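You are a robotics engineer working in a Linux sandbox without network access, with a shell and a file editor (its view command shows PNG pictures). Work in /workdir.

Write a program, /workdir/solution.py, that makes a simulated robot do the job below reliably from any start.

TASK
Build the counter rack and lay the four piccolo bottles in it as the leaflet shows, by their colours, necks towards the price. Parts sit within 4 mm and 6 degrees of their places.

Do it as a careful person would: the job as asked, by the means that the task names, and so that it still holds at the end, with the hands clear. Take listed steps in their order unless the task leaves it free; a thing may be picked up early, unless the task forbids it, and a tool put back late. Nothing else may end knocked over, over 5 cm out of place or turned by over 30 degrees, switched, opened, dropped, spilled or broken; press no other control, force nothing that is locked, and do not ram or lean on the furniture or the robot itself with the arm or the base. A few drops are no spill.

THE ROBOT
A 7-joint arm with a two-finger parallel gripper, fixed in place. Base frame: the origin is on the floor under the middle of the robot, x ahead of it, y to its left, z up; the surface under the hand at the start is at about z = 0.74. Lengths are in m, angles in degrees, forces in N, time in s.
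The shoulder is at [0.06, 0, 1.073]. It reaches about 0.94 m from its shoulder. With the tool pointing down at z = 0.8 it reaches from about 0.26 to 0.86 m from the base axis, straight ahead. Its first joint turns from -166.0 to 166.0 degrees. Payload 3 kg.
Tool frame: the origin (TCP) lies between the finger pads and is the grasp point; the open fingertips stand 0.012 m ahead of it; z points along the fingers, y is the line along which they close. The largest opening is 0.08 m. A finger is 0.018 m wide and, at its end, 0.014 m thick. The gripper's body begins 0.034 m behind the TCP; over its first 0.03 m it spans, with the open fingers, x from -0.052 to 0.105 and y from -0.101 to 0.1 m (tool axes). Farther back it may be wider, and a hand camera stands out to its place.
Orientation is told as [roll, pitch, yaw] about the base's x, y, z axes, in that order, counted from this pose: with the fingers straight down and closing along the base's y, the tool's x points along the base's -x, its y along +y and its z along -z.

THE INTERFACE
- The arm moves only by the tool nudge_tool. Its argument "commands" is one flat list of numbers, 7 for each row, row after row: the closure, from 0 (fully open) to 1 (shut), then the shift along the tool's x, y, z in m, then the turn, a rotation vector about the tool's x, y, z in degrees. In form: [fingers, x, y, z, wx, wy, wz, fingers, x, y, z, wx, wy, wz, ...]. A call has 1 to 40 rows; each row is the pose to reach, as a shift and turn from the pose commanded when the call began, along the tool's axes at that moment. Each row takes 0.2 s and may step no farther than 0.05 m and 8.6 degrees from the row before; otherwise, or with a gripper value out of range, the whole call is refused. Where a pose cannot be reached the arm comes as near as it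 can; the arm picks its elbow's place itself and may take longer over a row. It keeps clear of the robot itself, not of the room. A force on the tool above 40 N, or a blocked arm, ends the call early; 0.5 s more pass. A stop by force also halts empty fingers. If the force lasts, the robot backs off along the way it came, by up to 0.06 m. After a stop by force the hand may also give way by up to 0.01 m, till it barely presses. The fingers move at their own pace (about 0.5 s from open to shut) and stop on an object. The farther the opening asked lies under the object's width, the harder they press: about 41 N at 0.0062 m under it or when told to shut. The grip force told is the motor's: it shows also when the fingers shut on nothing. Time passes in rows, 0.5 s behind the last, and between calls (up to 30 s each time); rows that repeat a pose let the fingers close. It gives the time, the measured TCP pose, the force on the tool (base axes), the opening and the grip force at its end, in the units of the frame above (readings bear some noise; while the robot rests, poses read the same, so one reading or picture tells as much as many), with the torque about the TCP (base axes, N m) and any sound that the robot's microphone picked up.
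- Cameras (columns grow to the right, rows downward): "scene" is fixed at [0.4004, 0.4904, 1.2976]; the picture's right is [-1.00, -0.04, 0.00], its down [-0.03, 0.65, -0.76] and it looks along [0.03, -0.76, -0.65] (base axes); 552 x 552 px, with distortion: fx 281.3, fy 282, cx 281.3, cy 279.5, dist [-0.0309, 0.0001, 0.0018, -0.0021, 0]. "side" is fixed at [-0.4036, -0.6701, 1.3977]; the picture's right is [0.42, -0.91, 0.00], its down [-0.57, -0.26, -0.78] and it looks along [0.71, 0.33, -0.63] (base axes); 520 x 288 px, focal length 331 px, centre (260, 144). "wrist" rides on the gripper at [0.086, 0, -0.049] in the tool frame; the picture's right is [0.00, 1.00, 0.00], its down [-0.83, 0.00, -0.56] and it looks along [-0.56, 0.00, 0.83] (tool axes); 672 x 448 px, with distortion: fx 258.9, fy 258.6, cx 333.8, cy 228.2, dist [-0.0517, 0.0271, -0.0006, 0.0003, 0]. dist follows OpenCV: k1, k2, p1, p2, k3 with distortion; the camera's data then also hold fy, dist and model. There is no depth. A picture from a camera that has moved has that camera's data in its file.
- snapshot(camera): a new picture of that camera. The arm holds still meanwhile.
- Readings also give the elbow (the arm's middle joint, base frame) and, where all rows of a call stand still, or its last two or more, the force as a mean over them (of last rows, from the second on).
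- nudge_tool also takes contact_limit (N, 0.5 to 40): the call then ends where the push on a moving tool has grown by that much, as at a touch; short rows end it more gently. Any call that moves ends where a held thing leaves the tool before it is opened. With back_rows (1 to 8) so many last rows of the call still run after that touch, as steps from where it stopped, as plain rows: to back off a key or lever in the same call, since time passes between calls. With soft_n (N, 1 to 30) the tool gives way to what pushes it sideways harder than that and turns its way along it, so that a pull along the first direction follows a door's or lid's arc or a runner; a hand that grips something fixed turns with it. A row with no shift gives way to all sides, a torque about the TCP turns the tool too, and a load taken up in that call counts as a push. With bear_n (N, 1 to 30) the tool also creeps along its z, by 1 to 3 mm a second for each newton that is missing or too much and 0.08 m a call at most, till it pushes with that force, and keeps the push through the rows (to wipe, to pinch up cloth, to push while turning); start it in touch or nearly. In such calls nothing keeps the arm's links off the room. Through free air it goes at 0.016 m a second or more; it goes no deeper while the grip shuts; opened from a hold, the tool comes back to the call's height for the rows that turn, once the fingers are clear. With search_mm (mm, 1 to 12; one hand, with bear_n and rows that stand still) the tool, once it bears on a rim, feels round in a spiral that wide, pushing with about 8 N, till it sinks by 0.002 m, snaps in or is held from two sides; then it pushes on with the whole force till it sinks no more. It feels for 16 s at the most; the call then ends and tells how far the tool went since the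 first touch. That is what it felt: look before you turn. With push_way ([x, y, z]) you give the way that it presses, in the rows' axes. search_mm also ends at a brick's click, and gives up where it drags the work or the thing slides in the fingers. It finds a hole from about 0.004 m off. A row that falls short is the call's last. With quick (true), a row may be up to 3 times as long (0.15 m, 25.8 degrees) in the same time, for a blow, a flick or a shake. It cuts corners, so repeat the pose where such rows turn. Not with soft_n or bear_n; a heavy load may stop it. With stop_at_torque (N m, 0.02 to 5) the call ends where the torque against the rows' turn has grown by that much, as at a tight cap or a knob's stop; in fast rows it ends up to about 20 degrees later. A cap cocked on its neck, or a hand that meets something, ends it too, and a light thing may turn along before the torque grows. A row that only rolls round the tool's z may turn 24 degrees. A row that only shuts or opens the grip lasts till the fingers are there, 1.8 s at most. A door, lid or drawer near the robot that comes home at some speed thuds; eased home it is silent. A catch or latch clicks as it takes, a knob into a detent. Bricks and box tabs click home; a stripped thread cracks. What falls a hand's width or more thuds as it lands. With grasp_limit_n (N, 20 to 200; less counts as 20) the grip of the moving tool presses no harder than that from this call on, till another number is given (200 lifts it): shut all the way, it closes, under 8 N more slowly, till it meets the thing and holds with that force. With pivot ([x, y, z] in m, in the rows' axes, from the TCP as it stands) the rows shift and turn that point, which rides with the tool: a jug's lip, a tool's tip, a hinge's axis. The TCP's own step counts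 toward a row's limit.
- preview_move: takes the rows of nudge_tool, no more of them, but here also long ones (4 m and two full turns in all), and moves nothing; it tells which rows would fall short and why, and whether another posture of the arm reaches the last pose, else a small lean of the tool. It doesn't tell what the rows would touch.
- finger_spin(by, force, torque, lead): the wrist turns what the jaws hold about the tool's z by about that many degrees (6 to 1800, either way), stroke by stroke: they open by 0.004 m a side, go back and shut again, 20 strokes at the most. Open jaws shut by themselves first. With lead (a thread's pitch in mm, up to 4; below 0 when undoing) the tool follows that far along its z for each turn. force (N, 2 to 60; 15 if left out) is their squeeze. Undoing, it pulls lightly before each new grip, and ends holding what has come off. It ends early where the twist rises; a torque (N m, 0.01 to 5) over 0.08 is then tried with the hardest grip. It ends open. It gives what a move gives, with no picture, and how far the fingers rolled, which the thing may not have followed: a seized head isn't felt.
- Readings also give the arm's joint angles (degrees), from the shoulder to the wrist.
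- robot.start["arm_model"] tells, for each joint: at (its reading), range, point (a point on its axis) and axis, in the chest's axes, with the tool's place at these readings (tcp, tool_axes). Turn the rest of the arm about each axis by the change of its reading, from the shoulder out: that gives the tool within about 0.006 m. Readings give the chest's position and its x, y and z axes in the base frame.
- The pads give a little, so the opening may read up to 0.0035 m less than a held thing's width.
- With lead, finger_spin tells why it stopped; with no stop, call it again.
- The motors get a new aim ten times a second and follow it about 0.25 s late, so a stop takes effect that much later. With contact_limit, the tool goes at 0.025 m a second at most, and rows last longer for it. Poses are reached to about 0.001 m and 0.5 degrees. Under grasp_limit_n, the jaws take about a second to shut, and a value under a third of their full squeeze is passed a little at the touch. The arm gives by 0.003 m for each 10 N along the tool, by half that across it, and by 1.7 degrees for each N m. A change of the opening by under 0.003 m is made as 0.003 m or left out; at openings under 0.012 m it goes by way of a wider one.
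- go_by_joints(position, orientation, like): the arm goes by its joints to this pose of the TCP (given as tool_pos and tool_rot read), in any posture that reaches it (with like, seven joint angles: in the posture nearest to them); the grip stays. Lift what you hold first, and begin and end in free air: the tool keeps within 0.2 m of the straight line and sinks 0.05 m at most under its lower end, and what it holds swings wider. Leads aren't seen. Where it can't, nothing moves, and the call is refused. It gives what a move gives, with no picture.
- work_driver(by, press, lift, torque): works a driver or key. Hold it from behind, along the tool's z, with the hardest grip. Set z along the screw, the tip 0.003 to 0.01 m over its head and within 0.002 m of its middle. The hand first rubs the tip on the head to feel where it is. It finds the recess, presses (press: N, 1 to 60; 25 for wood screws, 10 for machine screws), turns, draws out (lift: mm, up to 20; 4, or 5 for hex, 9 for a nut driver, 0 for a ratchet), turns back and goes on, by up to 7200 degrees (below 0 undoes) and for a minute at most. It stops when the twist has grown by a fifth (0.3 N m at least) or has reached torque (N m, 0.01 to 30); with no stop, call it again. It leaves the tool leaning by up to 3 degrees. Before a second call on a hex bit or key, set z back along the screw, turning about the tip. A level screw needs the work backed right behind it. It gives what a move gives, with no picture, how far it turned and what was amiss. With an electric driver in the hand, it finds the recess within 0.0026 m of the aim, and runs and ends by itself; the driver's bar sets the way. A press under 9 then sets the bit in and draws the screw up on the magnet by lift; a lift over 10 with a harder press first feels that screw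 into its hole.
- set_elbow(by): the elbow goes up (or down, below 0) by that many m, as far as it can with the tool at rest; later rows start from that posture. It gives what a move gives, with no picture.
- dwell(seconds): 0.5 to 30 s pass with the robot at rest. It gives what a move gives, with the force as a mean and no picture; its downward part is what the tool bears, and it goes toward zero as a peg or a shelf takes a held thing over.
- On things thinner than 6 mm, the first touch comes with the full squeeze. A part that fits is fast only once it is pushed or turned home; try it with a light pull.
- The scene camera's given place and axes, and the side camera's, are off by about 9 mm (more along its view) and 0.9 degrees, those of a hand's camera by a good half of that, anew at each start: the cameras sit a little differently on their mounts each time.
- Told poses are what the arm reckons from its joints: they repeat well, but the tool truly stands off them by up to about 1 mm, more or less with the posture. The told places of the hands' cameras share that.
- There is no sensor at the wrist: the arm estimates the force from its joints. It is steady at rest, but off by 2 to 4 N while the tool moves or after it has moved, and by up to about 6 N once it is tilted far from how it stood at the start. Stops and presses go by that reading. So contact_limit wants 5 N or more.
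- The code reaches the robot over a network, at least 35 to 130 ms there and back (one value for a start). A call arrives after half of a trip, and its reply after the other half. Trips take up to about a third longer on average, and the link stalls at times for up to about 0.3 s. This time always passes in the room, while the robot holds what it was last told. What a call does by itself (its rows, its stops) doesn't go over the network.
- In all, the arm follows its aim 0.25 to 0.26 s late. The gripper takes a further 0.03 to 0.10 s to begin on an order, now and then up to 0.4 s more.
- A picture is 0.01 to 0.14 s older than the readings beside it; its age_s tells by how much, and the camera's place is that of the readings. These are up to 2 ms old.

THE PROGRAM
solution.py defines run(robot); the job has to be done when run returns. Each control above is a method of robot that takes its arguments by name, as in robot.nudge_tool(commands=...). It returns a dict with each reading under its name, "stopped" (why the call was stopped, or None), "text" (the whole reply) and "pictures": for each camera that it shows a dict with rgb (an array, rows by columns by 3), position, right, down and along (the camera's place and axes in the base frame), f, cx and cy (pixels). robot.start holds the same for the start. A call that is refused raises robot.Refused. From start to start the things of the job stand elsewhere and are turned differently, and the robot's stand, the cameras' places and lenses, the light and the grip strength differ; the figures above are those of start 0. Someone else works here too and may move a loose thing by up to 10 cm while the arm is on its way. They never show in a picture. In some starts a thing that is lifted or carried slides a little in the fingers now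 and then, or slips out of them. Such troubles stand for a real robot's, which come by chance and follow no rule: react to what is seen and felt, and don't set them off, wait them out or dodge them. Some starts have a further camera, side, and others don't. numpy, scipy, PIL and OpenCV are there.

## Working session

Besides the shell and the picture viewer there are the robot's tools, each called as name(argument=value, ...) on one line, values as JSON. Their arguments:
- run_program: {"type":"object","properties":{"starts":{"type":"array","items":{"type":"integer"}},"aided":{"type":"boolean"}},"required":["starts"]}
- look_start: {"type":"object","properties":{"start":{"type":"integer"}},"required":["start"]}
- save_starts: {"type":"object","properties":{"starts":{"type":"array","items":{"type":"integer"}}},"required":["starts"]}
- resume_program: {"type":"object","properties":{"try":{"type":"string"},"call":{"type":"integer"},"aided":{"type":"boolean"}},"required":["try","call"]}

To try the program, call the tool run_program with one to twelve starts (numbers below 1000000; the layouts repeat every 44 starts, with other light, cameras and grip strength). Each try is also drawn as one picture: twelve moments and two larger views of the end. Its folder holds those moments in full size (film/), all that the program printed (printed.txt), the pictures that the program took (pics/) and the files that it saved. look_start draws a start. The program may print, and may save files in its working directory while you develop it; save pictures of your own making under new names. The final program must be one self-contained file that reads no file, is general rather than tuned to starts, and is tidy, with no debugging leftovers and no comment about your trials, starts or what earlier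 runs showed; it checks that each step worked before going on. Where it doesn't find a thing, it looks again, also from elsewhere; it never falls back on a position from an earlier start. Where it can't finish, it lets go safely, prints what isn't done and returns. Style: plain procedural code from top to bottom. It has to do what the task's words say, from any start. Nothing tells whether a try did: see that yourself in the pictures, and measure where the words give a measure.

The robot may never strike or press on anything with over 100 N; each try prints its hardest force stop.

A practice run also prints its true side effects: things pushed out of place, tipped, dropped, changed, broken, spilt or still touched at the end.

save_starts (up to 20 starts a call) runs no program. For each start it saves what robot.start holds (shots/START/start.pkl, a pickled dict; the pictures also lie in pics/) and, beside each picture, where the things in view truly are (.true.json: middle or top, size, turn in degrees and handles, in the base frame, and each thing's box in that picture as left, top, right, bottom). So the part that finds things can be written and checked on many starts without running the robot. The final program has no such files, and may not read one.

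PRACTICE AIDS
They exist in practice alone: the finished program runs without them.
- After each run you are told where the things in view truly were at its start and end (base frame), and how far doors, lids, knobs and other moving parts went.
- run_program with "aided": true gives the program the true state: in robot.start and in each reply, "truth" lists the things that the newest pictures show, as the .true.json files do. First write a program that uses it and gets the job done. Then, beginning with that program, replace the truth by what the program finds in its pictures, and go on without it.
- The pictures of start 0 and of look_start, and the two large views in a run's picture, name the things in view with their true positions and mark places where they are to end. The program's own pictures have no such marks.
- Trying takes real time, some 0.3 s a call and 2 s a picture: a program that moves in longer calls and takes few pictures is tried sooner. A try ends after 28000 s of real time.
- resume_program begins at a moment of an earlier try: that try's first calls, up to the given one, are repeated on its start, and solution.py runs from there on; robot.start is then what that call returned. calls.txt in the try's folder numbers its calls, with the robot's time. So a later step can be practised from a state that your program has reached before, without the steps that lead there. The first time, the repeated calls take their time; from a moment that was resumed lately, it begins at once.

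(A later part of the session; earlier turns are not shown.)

View /workdir/runs/069_start460/film.png

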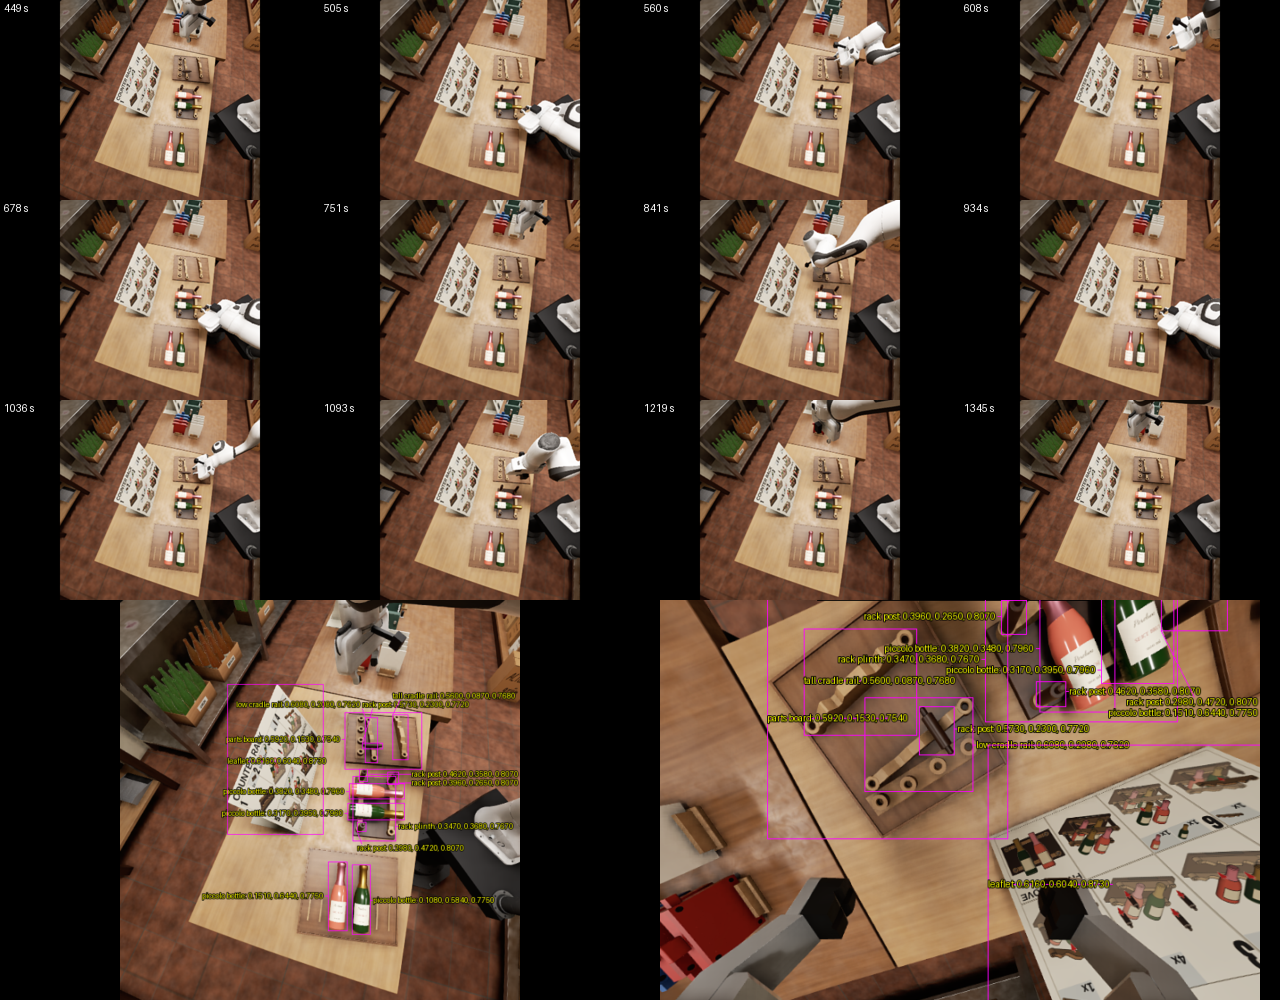

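```bash
cd /workdir && sed -n "38,66p;118,138p;198,212p;422,436p;476,484p" runs/069_start460/log.txt | cut -c1-210
```

```text
 > pick plan 17.4 #4 o0.036000000000000004 post(583.6 218.3 772.0 | 89.9 0.1 151.7) m+0.06/108s inhand(22.0 0.0 20.5 | -50.0 -0.0 -90.0)
  [7] t 478.7 22  [0.5362, 0.1762, 0.939] [0.5, 38.4, -103.9] F [0.1, 2.5, 0.2] w 0.08 q [17, 2, -2, 141, 68, 36, 62]  
  [8] t 479.9 3  [0.5469, 0.1498, 0.9256] [-0.2, 40.4, -118.3] F [-1.0, 0.8, 1.0] w 0.08 q [16, 4, -2, 142, 82, 29, 60]  
  [9] t 481.2 4  [0.5464, 0.1488, 0.8312] [-0.1, 39.8, -118.1] F [0.4, 0.9, 1.2] w 0.08 q [20, 18, -5, 137, 99, 30, 41]  
  [10] pic 4
  < best_fit post(582.6 216.3 772.1 | 90.3 0.0 151.7) m+0.07/126  
  [11] t 482.7 3  [0.5463, 0.1491, 0.8312] [-0.1, 39.8, -118.1] F [1.0, 0.4, 0.7] w 0.0356 q [20, 18, -5, 137, 99, 30, 41]  
  [12] t 484.8 2 {'contact_limit': 14} [0.5565, 0.1676, 0.8041] [-0.2, 39.7, -118.6] F [1.4, 0.5, 0.7] w 0.0356 q [20, 24, -4, 133, 104, 29, 38]  
  [13] t 485.8 2 {'contact_limit': 14} [0.5564, 0.1674, 0.8051] [0.5, 39.7, -118.2] F [1.2, 0.6, 0.8] w 0.0356 q [20, 24, -4, 133, 105, 29, 37]  
  [14] t 486.8 2 {'contact_limit': 14} [0.5557, 0.1672, 0.8047] [-0.2, 39.7, -118.1] F [1.6, 0.8, 1.2] w 0.0356 q [20, 24, -4, 133, 104, 29, 38]  
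  [15] t 489.3 10 {'contact_limit': 12} [0.5689, 0.1901, 0.7736] [-0.2, 39.7, -118.6] F [1.1, 1.4, 1.2] w 0.0356 q [21, 30, -3, 127, 108, 28, 35]  
  [16] pic 5
  < best_fit post(583.1 215.7 772.0 | 90.1 0.1 151.5) m-0.04/164  
  [17] t 490.8 3  [0.5689, 0.19, 0.7736] [-0.2, 39.7, -118.6] F [1.0, 1.3, 1.0] w 0.019 q [21, 30, -3, 127, 108, 28, 35]  
  [18] t 492.4 5  [0.5687, 0.1902, 0.8087] [-0.2, 39.7, -118.6] F [1.7, 0.4, -0.8] w 0.019 q [21, 25, -2, 130, 104, 27, 41]  
  [19] pic 6
   < best_fit post(582.9 216.0 807.0 | 88.2 0.0 152.6) m-0.02/149  
  < measure_hold True  (21.6 0.2 20.1 | -52.1 0.5 -91.0)
 < pick True cpu0.3 
 > place 4
   [20] t 494.1 5  [0.5675, 0.1901, 0.9429] [-0.2, 39.7, -118.6] F [1.3, -0.4, 0.0] w 0.019 q [22, 5, -3, 138, 78, 26, 68]  
   [21] t 499.1 22  [0.2461, 0.3681, 0.9423] [1.9, -48.2, 2.5] F [2.0, 0.6, 1.3] w 0.019 q [6, -31, 69, 160, -49, 22, 119]  
   [22] t 499.9 2  [0.2366, 0.3732, 0.9432] [1.7, -50.5, 5.9] F [2.5, 0.9, 2.1] w 0.019 q [6, -36, 72, 161, -49, 18, 119]  
   [23] t 500.7 2  [0.2367, 0.3731, 0.9424] [1.8, -50.5, 5.8] F [2.5, 1.4, 2.1] w 0.019 q [6, -36, 72, 161, -49, 18, 119]  
   [24] t 501.4 2  [0.2367, 0.3731, 0.9424] [1.8, -50.5, 5.8] F [2.5, 1.4, 2.0] w 0.019 q [6, -36, 72, 161, -49, 18, 119]  
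   [25] t 502.2 2  [0.2367, 0.3731, 0.9424] [1.8, -50.5, 5.8] F [2.5, 1.3, 2.0] w 0.019 q [6, -36, 72, 161, -49, 18, 119]  
   [26] t 503.0 2  [0.2367, 0.3731, 0.9424] [1.8, -50.5, 5.8] F [2.5, 1.3, 2.1] w 0.019 q [6, -36, 72, 161, -49, 18, 119]  
   [27] t 503.8 2  [0.2367, 0.3731, 0.9425] [1.8, -50.5, 5.8] F [2.5, 1.4, 2.1] w 0.019 q [6, -36, 72, 161, -49, 18, 119]  
   [28] t 504.5 3  [0.2353, 0.3742, 0.9425] [1.8, -50.5, 4.1] F [2.5, 0.8, 1.9] w 0.019 q [6, -35, 73, 161, -48, 21, 119]  
   [80] t 544.7 3  [0.235, 0.3733, 0.9426] [1.8, -50.5, 2.6] F [1.8, 1.3, 1.8] w 0.0189 q [6, -34, 73, 160, -46, 22, 119]  
   [81] t 545.5 3  [0.235, 0.3733, 0.9427] [1.8, -50.5, 2.6] F [1.8, 1.4, 1.8] w 0.0189 q [6, -34, 73, 160, -46, 22, 119]  
  < line_up None  
  > put_back
   [82] t 546.5 22  [0.2506, 0.365, 0.9432] [1.7, -46.5, 13.6] F [0.4, 1.1, 2.1] w 0.0189 q [2, -38, 69, 165, -49, 4, 109]  
   [83] t 547.3 22  [0.2504, 0.3652, 0.9432] [1.8, -46.5, 13.5] F [0.4, 1.1, 2.1] w 0.0189 q [2, -38, 69, 165, -49, 4, 109]  
   [84] t 548.0 22  [0.2505, 0.3652, 0.9432] [1.8, -46.5, 13.5] F [0.3, 1.0, 2.0] w 0.0189 q [2, -38, 69, 165, -49, 4, 109]  
   [85] t 549.6 5  [0.2498, 0.3655, 1.0997] [1.8, -46.6, 13.5] F [0.4, 0.9, 0.7] w 0.0189 q [40, -43, 31, 161, -31, 31, 78]  
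   [86] t 552.1 0 {'position': [0.2543702326015674, 0.4876430915805376, 1.15], 'orientation': [0, 0, 62.45201418893316], 'like': [62.45201418893316, 0, 0, 100, 0, 80, 0]} [0.2545, 0.4878, 1.1502] [0.1, 0.1, 62.
   [87] t 558.3 22  [0.5185, 0.2391, 0.9563] [-0.1, 31.9, -148.0] F [0.5, 1.2, 1.4] w 0.0189 q [114, -32, -95, 143, -86, 19, -123]  
   [88] t 560.1 5  [0.5684, 0.1903, 0.9193] [-0.3, 37.6, -119.3] F [0.5, 0.4, 0.9] w 0.0189 q [112, -57, -106, 137, -74, 19, -182]  
   [89] t 561.5 4  [0.5679, 0.1921, 0.8046] [-0.3, 37.6, -119.7] F [1.4, 0.6, 1.9] w 0.0189 q [126, -63, -125, 128, -98, 10, -166]  
   [90] t 562.4 2  [0.5684, 0.1903, 0.8058] [-0.3, 37.6, -119.8] F [1.6, 1.6, 0.8] w 0.0189 q [125, -63, -125, 128, -97, 10, -167]  
   [91] t 563.4 2  [0.5677, 0.1909, 0.8045] [0.1, 37.6, -119.2] F [0.1, 0.6, 1.6] w 0.0189 q [125, -63, -125, 128, -98, 10, -166]  
   > lower_into (568.0 190.9 774.8 | -179.8 -37.6 60.5)
    [92] t 566.4 12 {'contact_limit': 10} [0.5674, 0.1909, 0.7739] [0.1, 37.8, -119.2] F [0.5, 0.3, 4.5] w 0.0189 q [127, -68, -127, 125, -105, 10, -163]  
   < lower_into True cpu0.0 
   [93] t 567.7 3  [0.5676, 0.1911, 0.7729] [-0.6, 37.8, -119.6] F [0.5, -0.1, 1.8] w 0.0359 q [127, -68, -128, 125, -103, 10, -164]  
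   [94] t 569.3 5  [0.5453, 0.1511, 0.8318] [-0.6, 37.8, -119.5] F [2.3, 0.1, 1.0] w 0.0359 q [117, -56, -123, 137, -88, 7, -177]  
   [95] t 570.9 3  [0.5453, 0.1511, 0.8319] [-0.6, 37.8, -119.6] F [2.7, 0.1, 0.9] w 0.0797 q [117, -56, -123, 137, -88, 7, -177]  
  < put_back None cpu0.1 
 > pick plan 20.5 #4 o0.036000000000000004 post(583.2 218.3 772.8 | 90.0 0.4 151.7) m+0.06/149s inhand(17.3 0.0 18.0 | -45.0 -0.0 -90.0)
  [106] t 607.9 18  [0.5462, 0.1495, 1.0495] [0.1, 44.9, -118.3] F [1.6, 0.4, 1.4] w 0.0797 q [14, -13, -2, 144, 66, 36, 78]  
  [107] t 617.6 7 {'contact_limit': 14} [0.547, 0.1501, 0.8272] [0.1, 44.9, -118.2] F [0.5, -0.5, 0.7] w 0.0797 q [15, 19, -2, 138, 105, 34, 33]  
  [108] pic 10
  < best_fit post(582.4 215.8 772.6 | 90.6 0.5 151.7) m+0.05/123  
  [109] t 619.0 3  [0.5469, 0.1501, 0.8272] [0.1, 44.9, -118.2] F [0.6, -0.4, 0.7] w 0.0355 q [15, 19, -2, 138, 105, 34, 33]  
  [110] t 621.1 2 {'contact_limit': 14} [0.5566, 0.1691, 0.8021] [0.0, 44.4, -118.3] F [0.0, -0.6, 1.4] w 0.0355 q [16, 24, -1, 133, 109, 33, 31]  
  [111] t 622.1 2 {'contact_limit': 14} [0.5581, 0.1697, 0.8018] [0.0, 44.4, -118.3] F [0.3, 0.3, 1.6] w 0.0355 q [16, 25, -1, 133, 109, 33, 31]  
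  [112] t 623.1 2 {'contact_limit': 14} [0.5569, 0.1692, 0.8021] [0.0, 44.4, -118.3] F [1.0, 0.6, 1.9] w 0.0355 q [16, 24, -1, 133, 109, 33, 31]  
  [113] t 625.0 10 {'contact_limit': 12} [0.5654, 0.1839, 0.7898] [0.1, 43.4, -118.3] F [1.1, 1.0, 1.8] w 0.0355 q [17, 28, 0, 130, 110, 31, 32] STOP stopped in row 7: the force on the tool changed by as much a
  [114] t 626.2 3  [0.5654, 0.1836, 0.7901] [0.1, 43.5, -118.4] F [1.2, 1.0, 1.4] w 0.0355 q [17, 28, 0, 130, 110, 31, 31]  
  [115] t 627.8 5  [0.5406, 0.138, 0.8442] [0.1, 43.6, -118.3] F [0.2, -0.1, 0.7] w 0.0355 q [14, 15, -2, 140, 101, 33, 37]  
  [116] t 629.4 3  [0.5406, 0.1381, 0.8442] [0.1, 43.5, -118.3] F [0.1, -0.1, 0.8] w 0.0797 q [14, 15, -2, 140, 101, 33, 37]  
 < pick False cpu0.1 
 [117] t 630.7 4  [0.5403, 0.1379, 0.9504] [0.1, 43.5, -118.4] F [1.0, 0.8, 0.0] w 0.0797 q [14, -1, -2, 145, 82, 32, 59]  
 > pick plan 33.8 #4 o0.036000000000000004 post(572.9 231.3 772.2 | 0.7 89.7 60.7) m+0.07/150s inhand(-22.5 0.0 10.9 | -114.0 -0.0 -90.0)
  [237] t 828.5 22  [0.6015, 0.2112, 1.062] [-0.1, -8.7, 160.3] F [0.7, 0.2, 0.0] w 0.08 q [29, 10, -10, 106, 8, 71, -144]  
  [238] t 831.4 12  [0.6013, 0.2795, 1.0505] [-0.3, -23.8, -119.9] F [-0.5, -0.3, 2.0] w 0.08 q [30, 25, 1, 84, -11, 92, -207]  
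  [239] t 840.5 7 {'contact_limit': 14} [0.6005, 0.2786, 0.8417] [0.3, -23.8, -120.2] F [0.3, 0.0, 0.6] w 0.08 q [31, 39, -1, 95, -12, 68, -203]  
  [240] pic 22
  < best_fit post(572.9 229.7 773.3 | -5.0 89.9 55.3) m-0.03/100  
  [241] t 842.0 3  [0.6004, 0.2786, 0.8415] [0.3, -23.8, -120.2] F [0.4, 0.0, 0.6] w 0.0361 q [31, 39, -1, 95, -12, 68, -203]  
  [242] t 844.2 2 {'contact_limit': 14} [0.5936, 0.266, 0.8107] [-0.3, -23.9, -119.5] F [0.7, 1.1, 0.6] w 0.0361 q [30, 40, 0, 97, -13, 64, -203]  
  [243] t 845.1 2 {'contact_limit': 14} [0.593, 0.2652, 0.8106] [0.2, -23.9, -119.7] F [1.8, 0.1, 0.4] w 0.0361 q [30, 40, -1, 98, -13, 64, -202]  
  [244] t 847.4 9 {'contact_limit': 12} [0.5873, 0.2547, 0.7836] [0.3, -23.9, -120.3] F [0.1, 0.3, 2.4] w 0.0361 q [30, 42, 0, 100, -14, 60, -202] STOP stopped in row 8: the force on the tool changed by as much
  [245] t 848.5 3  [0.5875, 0.2549, 0.7836] [0.2, -23.9, -120.3] F [0.7, 0.4, 1.8] w 0.0361 q [29, 42, 0, 100, -14, 60, -202]  
  [246] t 850.1 5  [0.6027, 0.2812, 0.8521] [0.2, -23.9, -120.2] F [-0.9, 0.2, 0.1] w 0.0361 q [30, 38, 1, 93, -13, 70, -202]  
  [247] t 851.5 3  [0.6028, 0.2811, 0.8521] [0.2, -23.9, -120.2] F [-0.9, 0.1, 0.2] w 0.08 q [30, 38, 1, 93, -13, 70, -202]  
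 < pick False cpu0.1 
 [248] t 852.8 4  [0.6029, 0.2804, 0.95] [0.2, -23.9, -120.2] F [1.2, 1.4, -0.3] w 0.08 q [29, 30, 3, 91, -13, 80, -204]  
 > place 4
   [268] t 903.3 5  [0.5563, 0.2022, 0.9447] [0.1, 44.6, -119.9] F [0.1, 0.1, 1.3] w 0.019 q [-44, 32, 51, 121, -134, -20, -104]  
   [269] t 908.3 22  [0.3896, 0.2927, 0.9435] [1.0, -2.6, 91.1] F [0.8, 0.5, 1.1] w 0.019 q [-15, -12, 57, 147, 20, 40, -65]  
   [270] t 914.2 21  [0.2512, 0.3682, 0.9439] [2.1, -41.8, -33.0] F [1.2, 0.8, 2.2] w 0.019 q [-7, -29, 84, 147, -16, 48, 118]  
   [271] t 915.0 4  [0.2507, 0.3685, 0.9441] [2.0, -41.8, -33.5] F [0.9, 1.3, 1.7] w 0.019 q [-7, -29, 85, 147, -15, 49, 118]  
   [272] t 915.8 4  [0.2503, 0.3687, 0.944] [2.0, -41.8, -33.5] F [0.9, 1.2, 1.6] w 0.019 q [-7, -29, 85, 147, -16, 49, 118]  
   [273] t 916.5 4  [0.2503, 0.3687, 0.944] [2.0, -41.8, -33.5] F [0.9, 1.2, 1.6] w 0.019 q [-7, -29, 85, 147, -16, 49, 118]  
   [274] t 917.3 4  [0.2503, 0.3687, 0.944] [2.0, -41.8, -33.5] F [0.9, 1.2, 1.6] w 0.019 q [-7, -29, 85, 147, -16, 49, 118]  
   [275] t 918.1 4  [0.2503, 0.3687, 0.944] [2.0, -41.8, -33.5] F [0.8, 1.2, 1.6] w 0.019 q [-7, -29, 85, 147, -16, 49, 118]  
```

```bash
cd /workdir && cp tmp/src_v067/e_plan.py tmp/src_v067/f_work.py src/ && cat > tmp/e1.py <<'EOF'
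import sys; sys.path.insert(0,'/workdir/tmp')
from sub import *
sub('src/e_plan.py','''def drags(bottle):''','''def standings(post, brush):
    """The ways to stand a fallen post in an empty holder, from where it can be taken as usual, cheapest first."""
    ways, options = grasps(post, grips(post), brush)[:20] if abs(post.pose[2, 2]) < 0.95 else [], []
    for holder in state.emptied if ways else []:
        if any(overlaps(SimpleNamespace(kind="post", pose=holder), other, 0.02) for other in state.loose if other is not post):
            continue
        points = points_near(holder[:3, 3], post)
        for way, (_, turn) in product(ways, likenesses("post")):
            cost = way.cost + effort(holder @ turn @ np.linalg.inv(way.in_hand), way.opening, points, TABLE + 0.02)
            cost += (-20 if state.balked else 20) - urgency(post)
            options.append(SimpleNamespace(**{**vars(way), "cost": cost}, number=None, rail=None, seat=holder @ turn))
    return cheapest_first(options)


def drags(bottle):''')
sub('src/f_work.py','''    forget(part)
    state.held = Simple''','''    forget(part)
    if part.kind == "post" and not part.stray:
        state.emptied.append(make_pose(part.pose[:3, 3]))
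    state.held = Simple''')
sub('src/f_work.py','''    if travel(shifted(home, UP * 0.03), exact=True) and holding():
        lower_into(home)
''','''    arrived = travel(shifted(home, UP * 0.03), exact=True)
    if not arrived and holding():
        unwind()
        arrived = travel(shifted(home, UP * 0.03), exact=True)
    if arrived and holding():
        lower_into(home)
''')
subf('src/f_work.py','park','''
def park(plan):
    """Stands the held post in a holder, or lays it in a notch of a loose rail if that is still where it was."""
    state.balked = False
    goal = plan.rail.pose @ plan.seat if plan.rail else plan.seat
    if travel(shifted(goal @ np.linalg.inv(state.held.pose), UP * 0.04)) and holding():
        view = look()
        if not plan.rail:
            measure_hold(view)
            state.held.home = plan.part.pose = goal
        elif merit(found := locate(view, plan.rail)) > -0.15:
            plan.rail.pose = found.pose
            state.held.home = plan.part.pose = found.pose @ plan.seat
    if holding():
        put_back()
        state.loose.append(plan.part)
''')
sub('src/f_work.py','''    if holding():
        put_back()
    return False
''','''    if holding():
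        state.balked = True
        put_back()
    return False
''')
sub('src/f_work.py','''    options += [option for part in parts if part.kind == "post" for option in parkings(part, brush)]
''','''    options += [option for part in parts if part.kind == "post" for option in parkings(part, brush) + standings(part, brush)]
''')
sub('src/f_work.py','''    state.lanes = []  ''','''    state.emptied = []                  # poses of posts in the holders that they have been taken from
    state.lanes = []  ''')
sub('src/f_work.py','''    state.setbacks = 0
''','''    state.balked = False                # whether a part has had to be put back unseated
    state.setbacks = 0
''')
EOF
python tmp/e1.py; sed -i 's/lanes=state.lanes)/lanes=state.lanes,emptied=[p.pose for p in posts])/' tmp/t3.py; export OMP_NUM_THREADS=1; python tmp/t3.py; sed -i "s/'holders','lanes')/'holders','lanes','emptied')/" tmp/devhook.py; awk 'length>125{print FILENAME": "FNR}' src/*.py; ./build.sh tmp/devhook.py tmp/restore.py tmp/rest_data.py
```

```text
[0.347 0.367 0.741] [ 0.006  0.002  0.001  0.14  -0.107  0.003]
2 [0.298 0.471 0.808]
3 [0.461 0.357 0.808]
4 [0.232 0.378 0.808]
5 [0.396 0.263 0.808]
src/e_plan.py: 172
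1572 solution.py
```

resume_program(try="067_start460", call=250, aided=true)

```text
start 460: the program ran to its end; ended at 1091 s after 348 calls; force stops 0; side effects: none; picture: runs/070_start460/film.png
truly, at the start (base frame, m): rack plinth middle [0.347, 0.368, 0.767], turned -35.0 degrees; rack post middle [0.587, 0.282, 0.798], turned -35.0 degrees; rack post middle [0.636, 0.247, 0.798], turned -35.0 degrees; rack post middle [0.685, 0.213, 0.798], turned -35.0 degrees; rack post middle [0.734, 0.178, 0.798], turned -35.0 degrees; low cradle rail middle [0.619, 0.198, 0.762], turned 151.0 degrees; tall cradle rail middle [0.57, 0.085, 0.768], turned 151.0 degrees; piccolo bottle middle [0.108, 0.584, 0.775], turned 54.0 degrees; piccolo bottle middle [0.064, 0.525, 0.775], turned 54.0 degrees; piccolo bottle middle [0.151, 0.644, 0.775], turned 54.0 degrees; piccolo bottle middle [0.195, 0.704, 0.775], turned 54.0 degrees; parts board middle [0.13, 0.612, 0.747], turned -36.0 degrees
truly, at the end (base frame, m): rack plinth middle [0.347, 0.368, 0.767], turned -35.0 degrees; rack post middle [0.462, 0.358, 0.807], turned -68.0 degrees; rack post middle [0.396, 0.265, 0.807], turned -3.0 degrees; rack post middle [0.233, 0.379, 0.807], turned 132.0 degrees; rack post middle [0.298, 0.472, 0.807], turned 50.0 degrees; low cradle rail middle [0.38, 0.415, 0.849], turned -35.0 degrees; tall cradle rail middle [0.314, 0.322, 0.855], turned -35.0 degrees; piccolo bottle middle [0.382, 0.349, 0.876], turned -35.0 degrees; piccolo bottle middle [0.382, 0.348, 0.796], turned -35.0 degrees; piccolo bottle middle [0.317, 0.395, 0.876], turned -35.0 degrees; piccolo bottle middle [0.317, 0.395, 0.796], turned -35.0 degrees; leaflet middle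 [0.616, 0.604, 0.873], turned -41.0 degrees; parts board middle [0.599, 0.151, 0.754], turned -35.0 degrees
placed 10 pics 62 cpu 87 err 1 0 0 1 1 1 0 1 1 1
```

```bash
cd /workdir && grep -n "put_back\|line_up\|best_plan\|> pick\|< pick\|> place\|park" runs/070_start460/log.txt | cut -c1-220 | head -24; n=$(grep -n "> park" runs/070_start460/log.txt | head -1 | cut -d: -f1); sed -n "$n,$((n+26))p" runs/070_start460/log.txt | cut -c1-200
```

```text
45: < best_plan plan 17.2 #4 o0.036000000000000004 post(583.6 218.7 772.1 | 89.8 0.0 151.7) m+0.05/108s inhand(22.0 0.0 20.4 | -50.0 0.0 -90.0)  
46: > pick plan 17.2 #4 o0.036000000000000004 post(583.6 218.7 772.1 | 89.8 0.0 151.7) m+0.05/108s inhand(22.0 0.0 20.4 | -50.0 0.0 -90.0)
62: < pick True cpu0.3 
63: > place 4
126:  < line_up None  
127:  > put_back
144:  < put_back None cpu0.1 
194: < best_plan plan -7.1 #None o0.036000000000000004 post(586.2 220.3 773.5 | 90.0 0.4 150.0) m+0.06/149s inhand(23.0 0.0 19.3 | -50.0 0.0 -90.0)  
195: > pick plan -7.1 #None o0.036000000000000004 post(586.2 220.3 773.5 | 90.0 0.4 150.0) m+0.06/149s inhand(23.0 0.0 19.3 | -50.0 0.0 -90.0)
209: < pick False cpu0.1 
243: < best_plan None  
246: < best_plan plan 4.0 #None o0.028 post(582.5 229.4 772.7 | -177.4 88.3 -126.2) m+0.04/149s inhand(-0.4 -0.0 11.5 | -35.0 0.0 -90.0)  
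247: > pick plan 4.0 #None o0.028 post(582.5 229.4 772.7 | -177.4 88.3 -126.2) m+0.04/149s inhand(-0.4 -0.0 11.5 | -35.0 0.0 -90.0)
261: < pick False cpu0.1 
296: < best_plan None  
299: < best_plan None  
345: < best_plan None  
348: < best_plan plan 0.9 #None o0.028 post(585.7 233.9 773.1 | -174.5 87.9 -122.9) m+0.01/54s inhand(21.2 -0.0 21.2 | -45.0 -0.0 -90.0)  
349: > pick plan 0.9 #None o0.028 post(585.7 233.9 773.1 | -174.5 87.9 -122.9) m+0.01/54s inhand(21.2 -0.0 21.2 | -45.0 -0.0 -90.0)
367: < pick True cpu0.2 
368: > park plan 0.9 #None o0.028 post(584.6 231.6 772.0 | -171.9 88.2 -120.4) m+0.01/54s inhand(21.2 -0.0 21.2 | -45.0 -0.0 -90.0)
377:  > put_back
390:  < put_back None cpu0.0 
391: < park None cpu0.1 
 > park plan 0.9 #None o0.028 post(584.6 231.6 772.0 | -171.9 88.2 -120.4) m+0.01/54s inhand(21.2 -0.0 21.2 | -45.0 -0.0 -90.0)
  [168] t 757.1 9  [0.5658, 0.2062, 1.1003] [-0.1, 42.9, -128.6] F [1.2, 1.5, -0.3] w 0.0189 q [93, -41, -74, 141, -41, 19, -186]  
  [169] t 758.3 3  [0.5095, 0.2083, 1.1499] [-0.2, 42.9, -128.6] F [1.5, 0.9, 1.1] w 0.0189 q [81, -48, -58, 147, -41, 27, -181]  
  [170] t 763.3 0 {'position': [0.5090925012404193, 0.20814616302198244, 1.15], 'orientation': [0, 0, 22.23755462044651], 'like': [22.23755462044651, 0, 0, 100, 0, 80, 0]} [0.5091, 0.208, 1.1501] [-0.
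  [171] t 766.0 8  [0.5872, 0.2813, 0.9469] [1.5, -46.9, 43.6] F [1.9, 1.0, 2.0] w 0.0189 q [28, 13, 4, 126, 117, 10, -126]  
  [172] t 767.1 3  [0.5871, 0.2803, 0.8708] [1.5, -46.9, 43.6] F [2.2, 1.7, 1.3] w 0.0189 q [32, 23, -2, 123, 133, 16, -143]  
  [173] pic 24
   < best_fit post(586.3 281.1 837.9 | -179.5 -0.0 -45.2) m-0.04/156  
  < measure_hold True  (24.0 0.6 22.5 | -46.4 0.6 -90.9)
  > put_back
   [174] t 768.5 3  [0.587, 0.2811, 0.947] [1.5, -46.9, 43.6] F [0.3, 0.6, 0.8] w 0.0189 q [29, 13, 3, 126, 117, 10, -126]  
   [175] t 769.4 2  [0.5879, 0.2804, 0.9456] [1.5, -46.9, 43.6] F [1.1, 0.4, 0.7] w 0.0189 q [29, 14, 3, 125, 117, 11, -126]  
   [176] t 770.8 4  [0.5871, 0.2818, 0.8612] [1.7, -46.3, 43.8] F [1.4, -0.4, 0.1] w 0.0189 q [32, 24, -2, 122, 132, 16, -143]  
   [177] t 771.8 2  [0.5883, 0.2814, 0.861] [1.7, -46.3, 43.8] F [1.7, -0.1, 0.3] w 0.0189 q [32, 24, -2, 122, 132, 16, -142]  
   > lower_into (588.1 281.4 830.9 | 178.5 46.4 -136.2)
    [178] t 773.9 12 {'contact_limit': 10} [0.5891, 0.2813, 0.8462] [1.7, -46.2, 43.8] F [1.4, 0.9, 0.4] w 0.0189 q [33, 26, -3, 121, 134, 18, -144] STOP stopped in row 8: the force on the tool change
    [179] t 776.5 10 {'bear_n': 12, 'push_way': [0.7217602280983622, -0.020533288337882705, 0.6918385340564905]} [0.589, 0.2818, 0.8452] [1.6, -46.7, 44.0] F [2.1, 1.8, 12.0] w 0.0189 q [33, 26, -3, 1
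    [180] t 793.2 10 {'bear_n': 12, 'push_way': [0.7277727576572105, -0.019149172280431226, 0.6855509626665209], 'search_mm': 3} [0.5878, 0.2822, 0.8411] [0.9, -46.3, 44.4] F [2.2, -2.1, 8.2] w 0.0191
   < lower_into False cpu0.0 
   [181] t 795.0 3  [0.5876, 0.2822, 0.8411] [0.9, -46.3, 44.3] F [1.1, 0.0, 1.5] w 0.0361 q [35, 27, -5, 121, 136, 18, -146]  
   [182] t 796.6 5  [0.5491, 0.2441, 0.8901] [1.6, -46.2, 43.3] F [1.4, 1.4, 0.6] w 0.0361 q [33, 14, -4, 133, 132, 17, -143]  
   [183] t 798.0 3  [0.5491, 0.2443, 0.89] [1.6, -46.2, 43.4] F [1.4, 1.3, 0.7] w 0.0798 q [33, 14, -4, 133, 132, 17, -143]  
  < put_back None cpu0.0 
 < park None cpu0.1 
 [184] t 799.1 3  [0.5488, 0.2444, 0.9504] [1.6, -46.2, 43.3] F [1.3, 1.5, 1.2] w 0.0798 q [32, 6, -2, 135, 118, 12, -128]  
 [185] t 800.3 3  [0.5489, 0.2445, 0.9499] [1.6, -46.2, 43.4] F [1.0, 1.4, 0.9] w 0.0798 q [32, 6, -2, 135, 118, 12, -128]  
 > survey [0.55 0.24 0.89]
```

```bash
cd /workdir && sed -n "391,440p" runs/070_start460/log.txt | grep -v "best_fit\|pic " | cut -c1-200; sed -n "195,209p;247,261p" runs/070_start460/log.txt | cut -c1-220; grep -n TRUTH runs/070_start460/log.txt | head -20
```

```text
 < park None cpu0.1 
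 [184] t 799.1 3  [0.5488, 0.2444, 0.9504] [1.6, -46.2, 43.3] F [1.3, 1.5, 1.2] w 0.0798 q [32, 6, -2, 135, 118, 12, -128]  
 [185] t 800.3 3  [0.5489, 0.2445, 0.9499] [1.6, -46.2, 43.4] F [1.0, 1.4, 0.9] w 0.0798 q [32, 6, -2, 135, 118, 12, -128]  
 > survey [0.55 0.24 0.89]
  [186] t 801.9 5  [0.5484, 0.2448, 1.0834] [1.6, -46.1, 43.4] F [-0.2, 1.9, 1.6] w 0.0798 q [30, -11, 1, 142, 68, 12, -76]  
  [187] t 804.6 11  [0.5877, 0.2605, 1.0845] [-0.3, 19.8, 23.9] F [1.6, 0.2, -0.6] w 0.0798 q [13, 20, 15, 87, -4, 93, 5]  
  TRUTH rack post [0.528, 0.226, 0.771] -122.0 115 54
  [189] t 806.8 5  [0.5068, 0.3955, 1.0847] [0.2, 20.1, 37.9] F [0.3, -0.1, 0.5] w 0.0798 q [24, 23, 22, 84, -6, 94, 8]  
  [191] t 809.8 9  [0.6341, 0.1106, 1.0846] [0.2, 20.1, 10.4] F [-0.8, 0.5, 0.6] w 0.0798 q [4, 19, 8, 88, -2, 93, 2]  
 < survey None cpu13.5 
      green bottle(106.9 585.0 773.6 | 89.8 -0.0 53.9) m+0.23/92
      tall rail(568.0 87.5 747.7 | -0.4 0.2 151.1) m+0.20/213
      pink bottle(150.4 644.8 773.8 | 89.8 0.1 54.1) m+0.18/88
      low rail(619.7 210.3 747.4 | 0.1 -0.1 149.8) m+0.13/182
      post(528.9 227.0 771.6 | 65.8 -0.3 138.1) m+0.05/161s
 < best_plan plan 14.0 #4 o0.036000000000000004 post(528.9 227.0 771.6 | 65.8 -0.3 138.1) m+0.05/161s inhand(-6.9 0.0 5.8 | -131.0 -11.4 -80.2)  
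 > pick plan -7.1 #None o0.036000000000000004 post(586.2 220.3 773.5 | 90.0 0.4 150.0) m+0.06/149s inhand(23.0 0.0 19.3 | -50.0 0.0 -90.0)
  [104] t 607.0 18  [0.547, 0.1526, 1.0495] [-0.2, 40.0, -120.3] F [1.8, 1.5, 1.1] w 0.0796 q [16, -13, -2, 144, 58, 33, 88]  
  [105] t 616.5 7 {'contact_limit': 14} [0.5481, 0.153, 0.8321] [0.5, 40.0, -119.8] F [1.4, 0.8, 1.6] w 0.0796 q [17, 18, -2, 137, 103, 28, 39]  
  [106] pic 10
  < best_fit post(585.6 217.9 772.6 | 90.6 0.4 149.7) m+0.03/126  
  [107] t 618.0 3  [0.548, 0.153, 0.8321] [0.5, 40.0, -119.8] F [1.3, 0.8, 1.5] w 0.0364 q [17, 18, -2, 137, 103, 28, 39]  
  [108] t 620.2 2 {'contact_limit': 14} [0.5575, 0.1701, 0.8028] [-0.2, 39.5, -120.2] F [1.5, 0.5, 1.2] w 0.0364 q [18, 24, -1, 132, 106, 27, 37]  
  [109] t 621.1 2 {'contact_limit': 14} [0.5574, 0.1698, 0.804] [-0.2, 39.5, -120.2] F [0.5, 0.6, 0.9] w 0.0364 q [18, 24, -1, 132, 106, 27, 37]  
  [110] t 622.1 2 {'contact_limit': 14} [0.5574, 0.1698, 0.8039] [-0.2, 39.5, -120.2] F [0.5, 0.6, 0.9] w 0.0364 q [18, 24, -1, 132, 106, 27, 37]  
  [111] t 627.1 22 {'contact_limit': 12} [0.5639, 0.1795, 0.791] [-0.7, 39.6, 33.4] F [0.0, 0.0, 0.4] w 0.0364 q [26, 44, -5, 94, -5, 80, -9]  
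  [112] t 631.0 22 {'contact_limit': 12} [0.5687, 0.1856, 0.784] [-1.1, 39.8, 143.8] F [0.3, 1.2, 2.6] w 0.0364 q [36, 30, -12, 128, -87, 28, -37] STOP stopped in row 17: the force on the tool changed by as much as was a
  [113] t 632.2 3  [0.569, 0.1854, 0.7843] [-1.1, 39.9, 143.7] F [1.1, 0.6, 2.6] w 0.0364 q [36, 30, -12, 128, -87, 28, -37]  
  [114] t 633.8 5  [0.5299, 0.2129, 0.8417] [-1.1, 39.9, 143.6] F [1.5, 1.3, 2.4] w 0.0364 q [39, 18, -9, 135, -78, 34, -43]  
  [115] t 635.1 3  [0.53, 0.2128, 0.8417] [-1.1, 39.9, 143.6] F [1.6, 1.4, 2.4] w 0.0796 q [39, 18, -9, 135, -78, 34, -43]  
 < pick False cpu0.1 
 > pick plan 4.0 #None o0.028 post(582.5 229.4 772.7 | -177.4 88.3 -126.2) m+0.04/149s inhand(-0.4 -0.0 11.5 | -35.0 0.0 -90.0)
  [125] t 661.1 22  [0.5613, 0.146, 1.0606] [-0.1, 42.9, 159.1] F [0.7, 1.2, 2.1] w 0.0796 q [32, -13, -13, 143, -66, 31, -87]  
  [126] t 664.1 11  [0.5392, 0.1752, 1.0502] [0.3, 53.1, -128.9] F [2.9, 0.9, 1.1] w 0.0796 q [102, -31, -93, 128, -148, -16, -82]  
  [127] t 673.9 7 {'contact_limit': 14} [0.539, 0.1761, 0.8249] [0.2, 53.1, -128.5] F [2.1, 1.8, 2.6] w 0.0796 q [111, -76, -118, 131, -146, 11, -127]  
  [128] pic 14
  < best_fit post(581.4 227.1 772.1 | -177.9 88.2 -126.5) m+0.04/120  
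  [129] t 675.8 3  [0.5383, 0.1762, 0.8248] [-0.3, 53.1, -129.0] F [1.8, 1.6, 3.6] w 0.0283 q [111, -76, -118, 131, -146, 11, -127]  
  [130] t 677.9 2 {'contact_limit': 14} [0.5558, 0.1955, 0.8034] [-0.5, 53.6, -128.6] F [2.2, 1.1, 2.4] w 0.0283 q [116, -81, -120, 126, -147, 11, -127]  
  [131] t 678.8 2 {'contact_limit': 14} [0.5566, 0.1949, 0.8034] [0.5, 53.2, -128.3] F [0.9, 0.9, 2.2] w 0.0283 q [116, -81, -119, 126, -148, 12, -127]  
  [132] t 679.8 2 {'contact_limit': 14} [0.5553, 0.1945, 0.8034] [0.5, 53.2, -128.3] F [1.2, 1.8, 2.3] w 0.0283 q [116, -81, -119, 127, -148, 12, -127]  
  [133] t 682.0 10 {'contact_limit': 12} [0.5697, 0.2124, 0.7875] [-1.3, 53.2, -129.1] F [1.8, 0.5, 1.3] w 0.0283 q [120, -83, -120, 122, -147, 11, -127] STOP stopped in row 9: the force on the tool changed by as much as
  [134] t 683.2 3  [0.5697, 0.2124, 0.7872] [-0.6, 53.0, -128.8] F [1.5, 1.0, 1.6] w 0.0283 q [120, -83, -120, 122, -147, 12, -127]  
  [135] t 684.8 5  [0.5321, 0.165, 0.8319] [-0.6, 53.0, -128.8] F [0.9, 2.7, 0.9] w 0.0283 q [110, -74, -118, 132, -146, 9, -126]  
  [136] t 686.4 3  [0.5322, 0.165, 0.8319] [-0.6, 53.0, -128.8] F [1.1, 2.8, 0.8] w 0.0796 q [110, -74, -118, 132, -146, 9, -126]  
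 < pick False cpu0.1 
3:  TRUTH parts board [0.13, 0.612, 0.747] -36.0 0 663
152:  TRUTH rack post [0.586, 0.219, 0.772] -30.0 90 4
215:  TRUTH rack post [0.582, 0.228, 0.772] -38.0 89 10
216:  TRUTH low cradle rail [0.614, 0.203, 0.762] 151.0 0 6
217:  TRUTH tall cradle rail [0.567, 0.087, 0.768] 151.0 0 4
218:  TRUTH parts board [0.599, 0.151, 0.754] -35.0 0 5
268:  TRUTH rack post [0.586, 0.233, 0.772] -38.0 89 6
269:  TRUTH low cradle rail [0.617, 0.208, 0.762] 151.0 0 6
397:  TRUTH rack post [0.528, 0.226, 0.771] -122.0 115 54
456:  TRUTH low cradle rail [0.62, 0.208, 0.762] 150.0 0 3
485:  TRUTH rack post [0.233, 0.379, 0.807] 132.0 180 25
507:  TRUTH low cradle rail [0.62, 0.209, 0.797] 150.0 0 35
516:   TRUTH low cradle rail [0.38, 0.416, 0.892] -35.0 1 331
524:   TRUTH low cradle rail [0.38, 0.415, 0.87] -35.0 0 22
538:  TRUTH low cradle rail [0.38, 0.415, 0.849] -35.0 0 21
611:  TRUTH tall cradle rail [0.314, 0.322, 0.855] -35.0 0 21
660:  TRUTH piccolo bottle [0.317, 0.395, 0.876] -35.0 90 21
711:  TRUTH piccolo bottle [0.382, 0.349, 0.876] -35.0 90 20
```

```bash
cd /workdir && cat tmp/mont.py; ls runs/067_start459/ ; ls runs/067_start459/pics | wc -l; ls runs/067_start462/pics | wc -l; ls runs/067_start468/pics | wc -l;  ls runs/067_start461/pics | wc -l; cat runs/067_start459/printed.txt
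```

```text
import sys,glob,cv2,numpy as np
d=sys.argv[2]; fs=sorted(glob.glob(d+'/pics/*wrist.png'),key=lambda f:int(f.split('/')[-1].split('_')[0])); a,b=int(sys.argv[3]),int(sys.argv[4]); step=int(sys.argv[5]) if len(sys.argv)>5 else 1
ims=[]
for f in fs[a:b:step]:
    im=cv2.resize(cv2.imread(f),(200,133),interpolation=cv2.INTER_AREA); cv2.putText(im,f.split('/')[-1].split('_')[0],(2,14),0,.5,(0,255,255),2); ims.append(im)
while len(ims)%9: ims.append(ims[0]*0)
cv2.imwrite(sys.argv[1],np.vstack([np.hstack(ims[i:i+9]) for i in range(0,len(ims),9)]))
calls.txt
film
film.png
pics
printed.txt
solution.py
176
166
152
150
```

```bash
cd /workdir && cat > tmp/e1.py <<'EOF'
import sys; sys.path.insert(0,'/workdir/tmp')
from sub import *
f='src/c_motion.py'
sub(f,'''def path_to(goal, stride):
    """Poses on the straight way to a goal, turning the way round that the wrist allows."""''','''def path_to(goal, stride, aloft):
    """Poses on the straight way to a goal; aloft, the hand turns the long way round where the wrist needs that."""''')
sub(f,'''    if abs(twist) > 187:''','''    if aloft and abs(twist) > 187:''')
sub(f,'''def move(goal, stride=0.04, exact=False, **limits):''','''def move(goal, stride=0.04, exact=False, aloft=False, **limits):''')
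sub(f,'''path_to(goal, stride)[:21]''','''path_to(goal, stride, aloft)[:21]''')
sub(f,'''for pose in path_to(goal, 1.0) + [state.hand])''','''for pose in path_to(goal, 1.0, True) + [state.hand])''')
sub(f,'''heading(stops[1]))):''','''heading(stops[1])), aloft=True):''')
sub(f,'''not move(shifted(goal, UP * (height - end[2]))):''','''not move(shifted(goal, UP * (height - end[2])), aloft=True):''')
sub(f,'''    return move(goal, **arrival)''','''    return move(goal, aloft=end[2] >= height - 0.005, **arrival)''')
sub('src/f_work.py','''            options = options[1:] + options[:1]
''','''            options, gap = options[1:] + options[:1], high
''')
EOF
python tmp/e1.py; export OMP_NUM_THREADS=1; python tmp/mont.py tmp/m459.png runs/067_start459 0 90
```

```text
(no output)
```

View /workdir/tmp/m459.png

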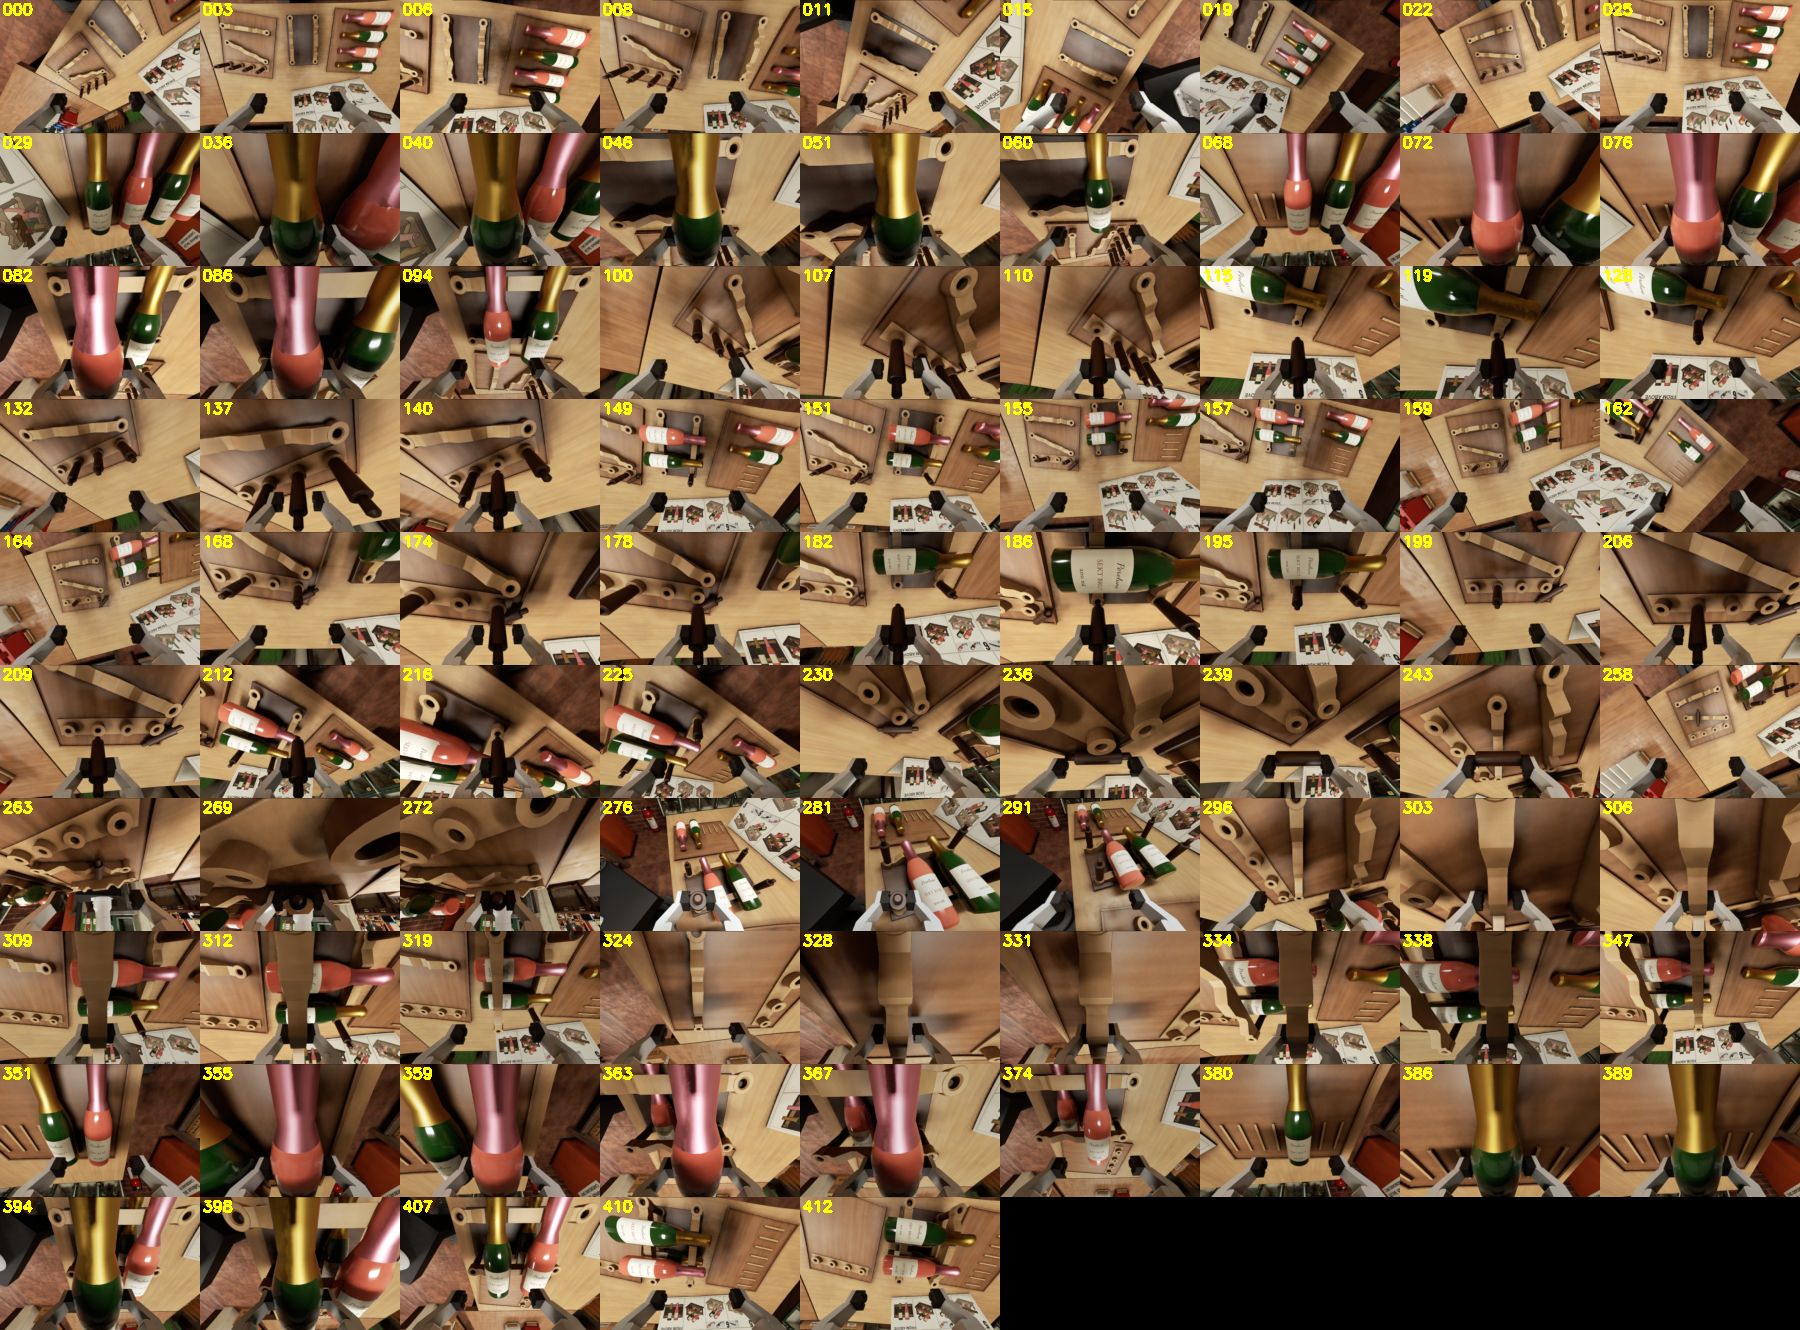

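```bash
cd /workdir && python - <<'EOF'
import re
L=[l.split() for l in open('runs/067_start459/calls.txt')]
p=0
out=[]
for l in L:
    t=float(l[1]); out.append(f"{l[0]}:{'S' if l[3]=='snapshot' else round(t-p,1)}{'' if l[3] in('snapshot','nudge_tool') else l[3]}"); p=t
print(' '.join(out[135:152])); print(' '.join(out[224:298]))
EOF
ls runs/067_start459/film; cat runs/067_start459/pics/243_wrist.json | head -30
```

```text
136:S 137:11.5 138:S 139:15.3 140:7.0 141:S 142:1.4 143:2.2 144:0.9 145:1.0 146:2.5 147:S 148:1.4 149:1.5 150:S 151:1.4 152:1.5
225:S 226:6.0 227:1.5 228:9.1 229:S 230:1.4 231:2.5 232:0.9 233:0.9 234:2.6 235:S 236:1.4 237:1.6 238:S 239:1.7 240:4.9 241:4.0 242:S 243:2.3 244:0.9 245:1.0 246:S 247:1.5 248:1.0 249:1.8 250:2.5 251:17.0 252:1.7 253:1.6 254:1.5 255:S 256:2.2 257:4.9 258:1.4 259:9.1 260:S 261:1.5 262:2.1 263:0.9 264:1.0 265:2.5 266:S 267:1.4 268:1.5 269:S 270:1.4 271:2.3 272:S 273:1.5 274:1.0 275:S 276:1.3 277:1.0 278:2.1 279:2.2 280:1.5 281:1.4 282:S 283:2.0 284:3.6 285:8.9 286:S 287:1.4 288:2.1 289:2.5 290:S 291:1.4 292:1.5 293:S 294:1.4 295:3.5 296:S 297:1.6 298:0.9
00_0s.png
01_29s.png
02_78s.png
03_101s.png
04_131s.png
05_175s.png
06_209s.png
07_299s.png
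08_371s.png
09_468s.png
10_578s.png
11_694s.png
{"position": [0.5995, 0.0801, 0.8746], "right": [-0.9607, -0.2772, -0.0166], "down": [-0.2386, 0.7936, 0.5597], "along": [-0.142, 0.5416, -0.8286], "f": 258.9, "cx": 333.8, "cy": 228.2, "fy": 258.6, "dist": [-0.0517, 0.0271, -0.0006, 0.0003, 0], "model": "radial", "age_s": 0.013}
```

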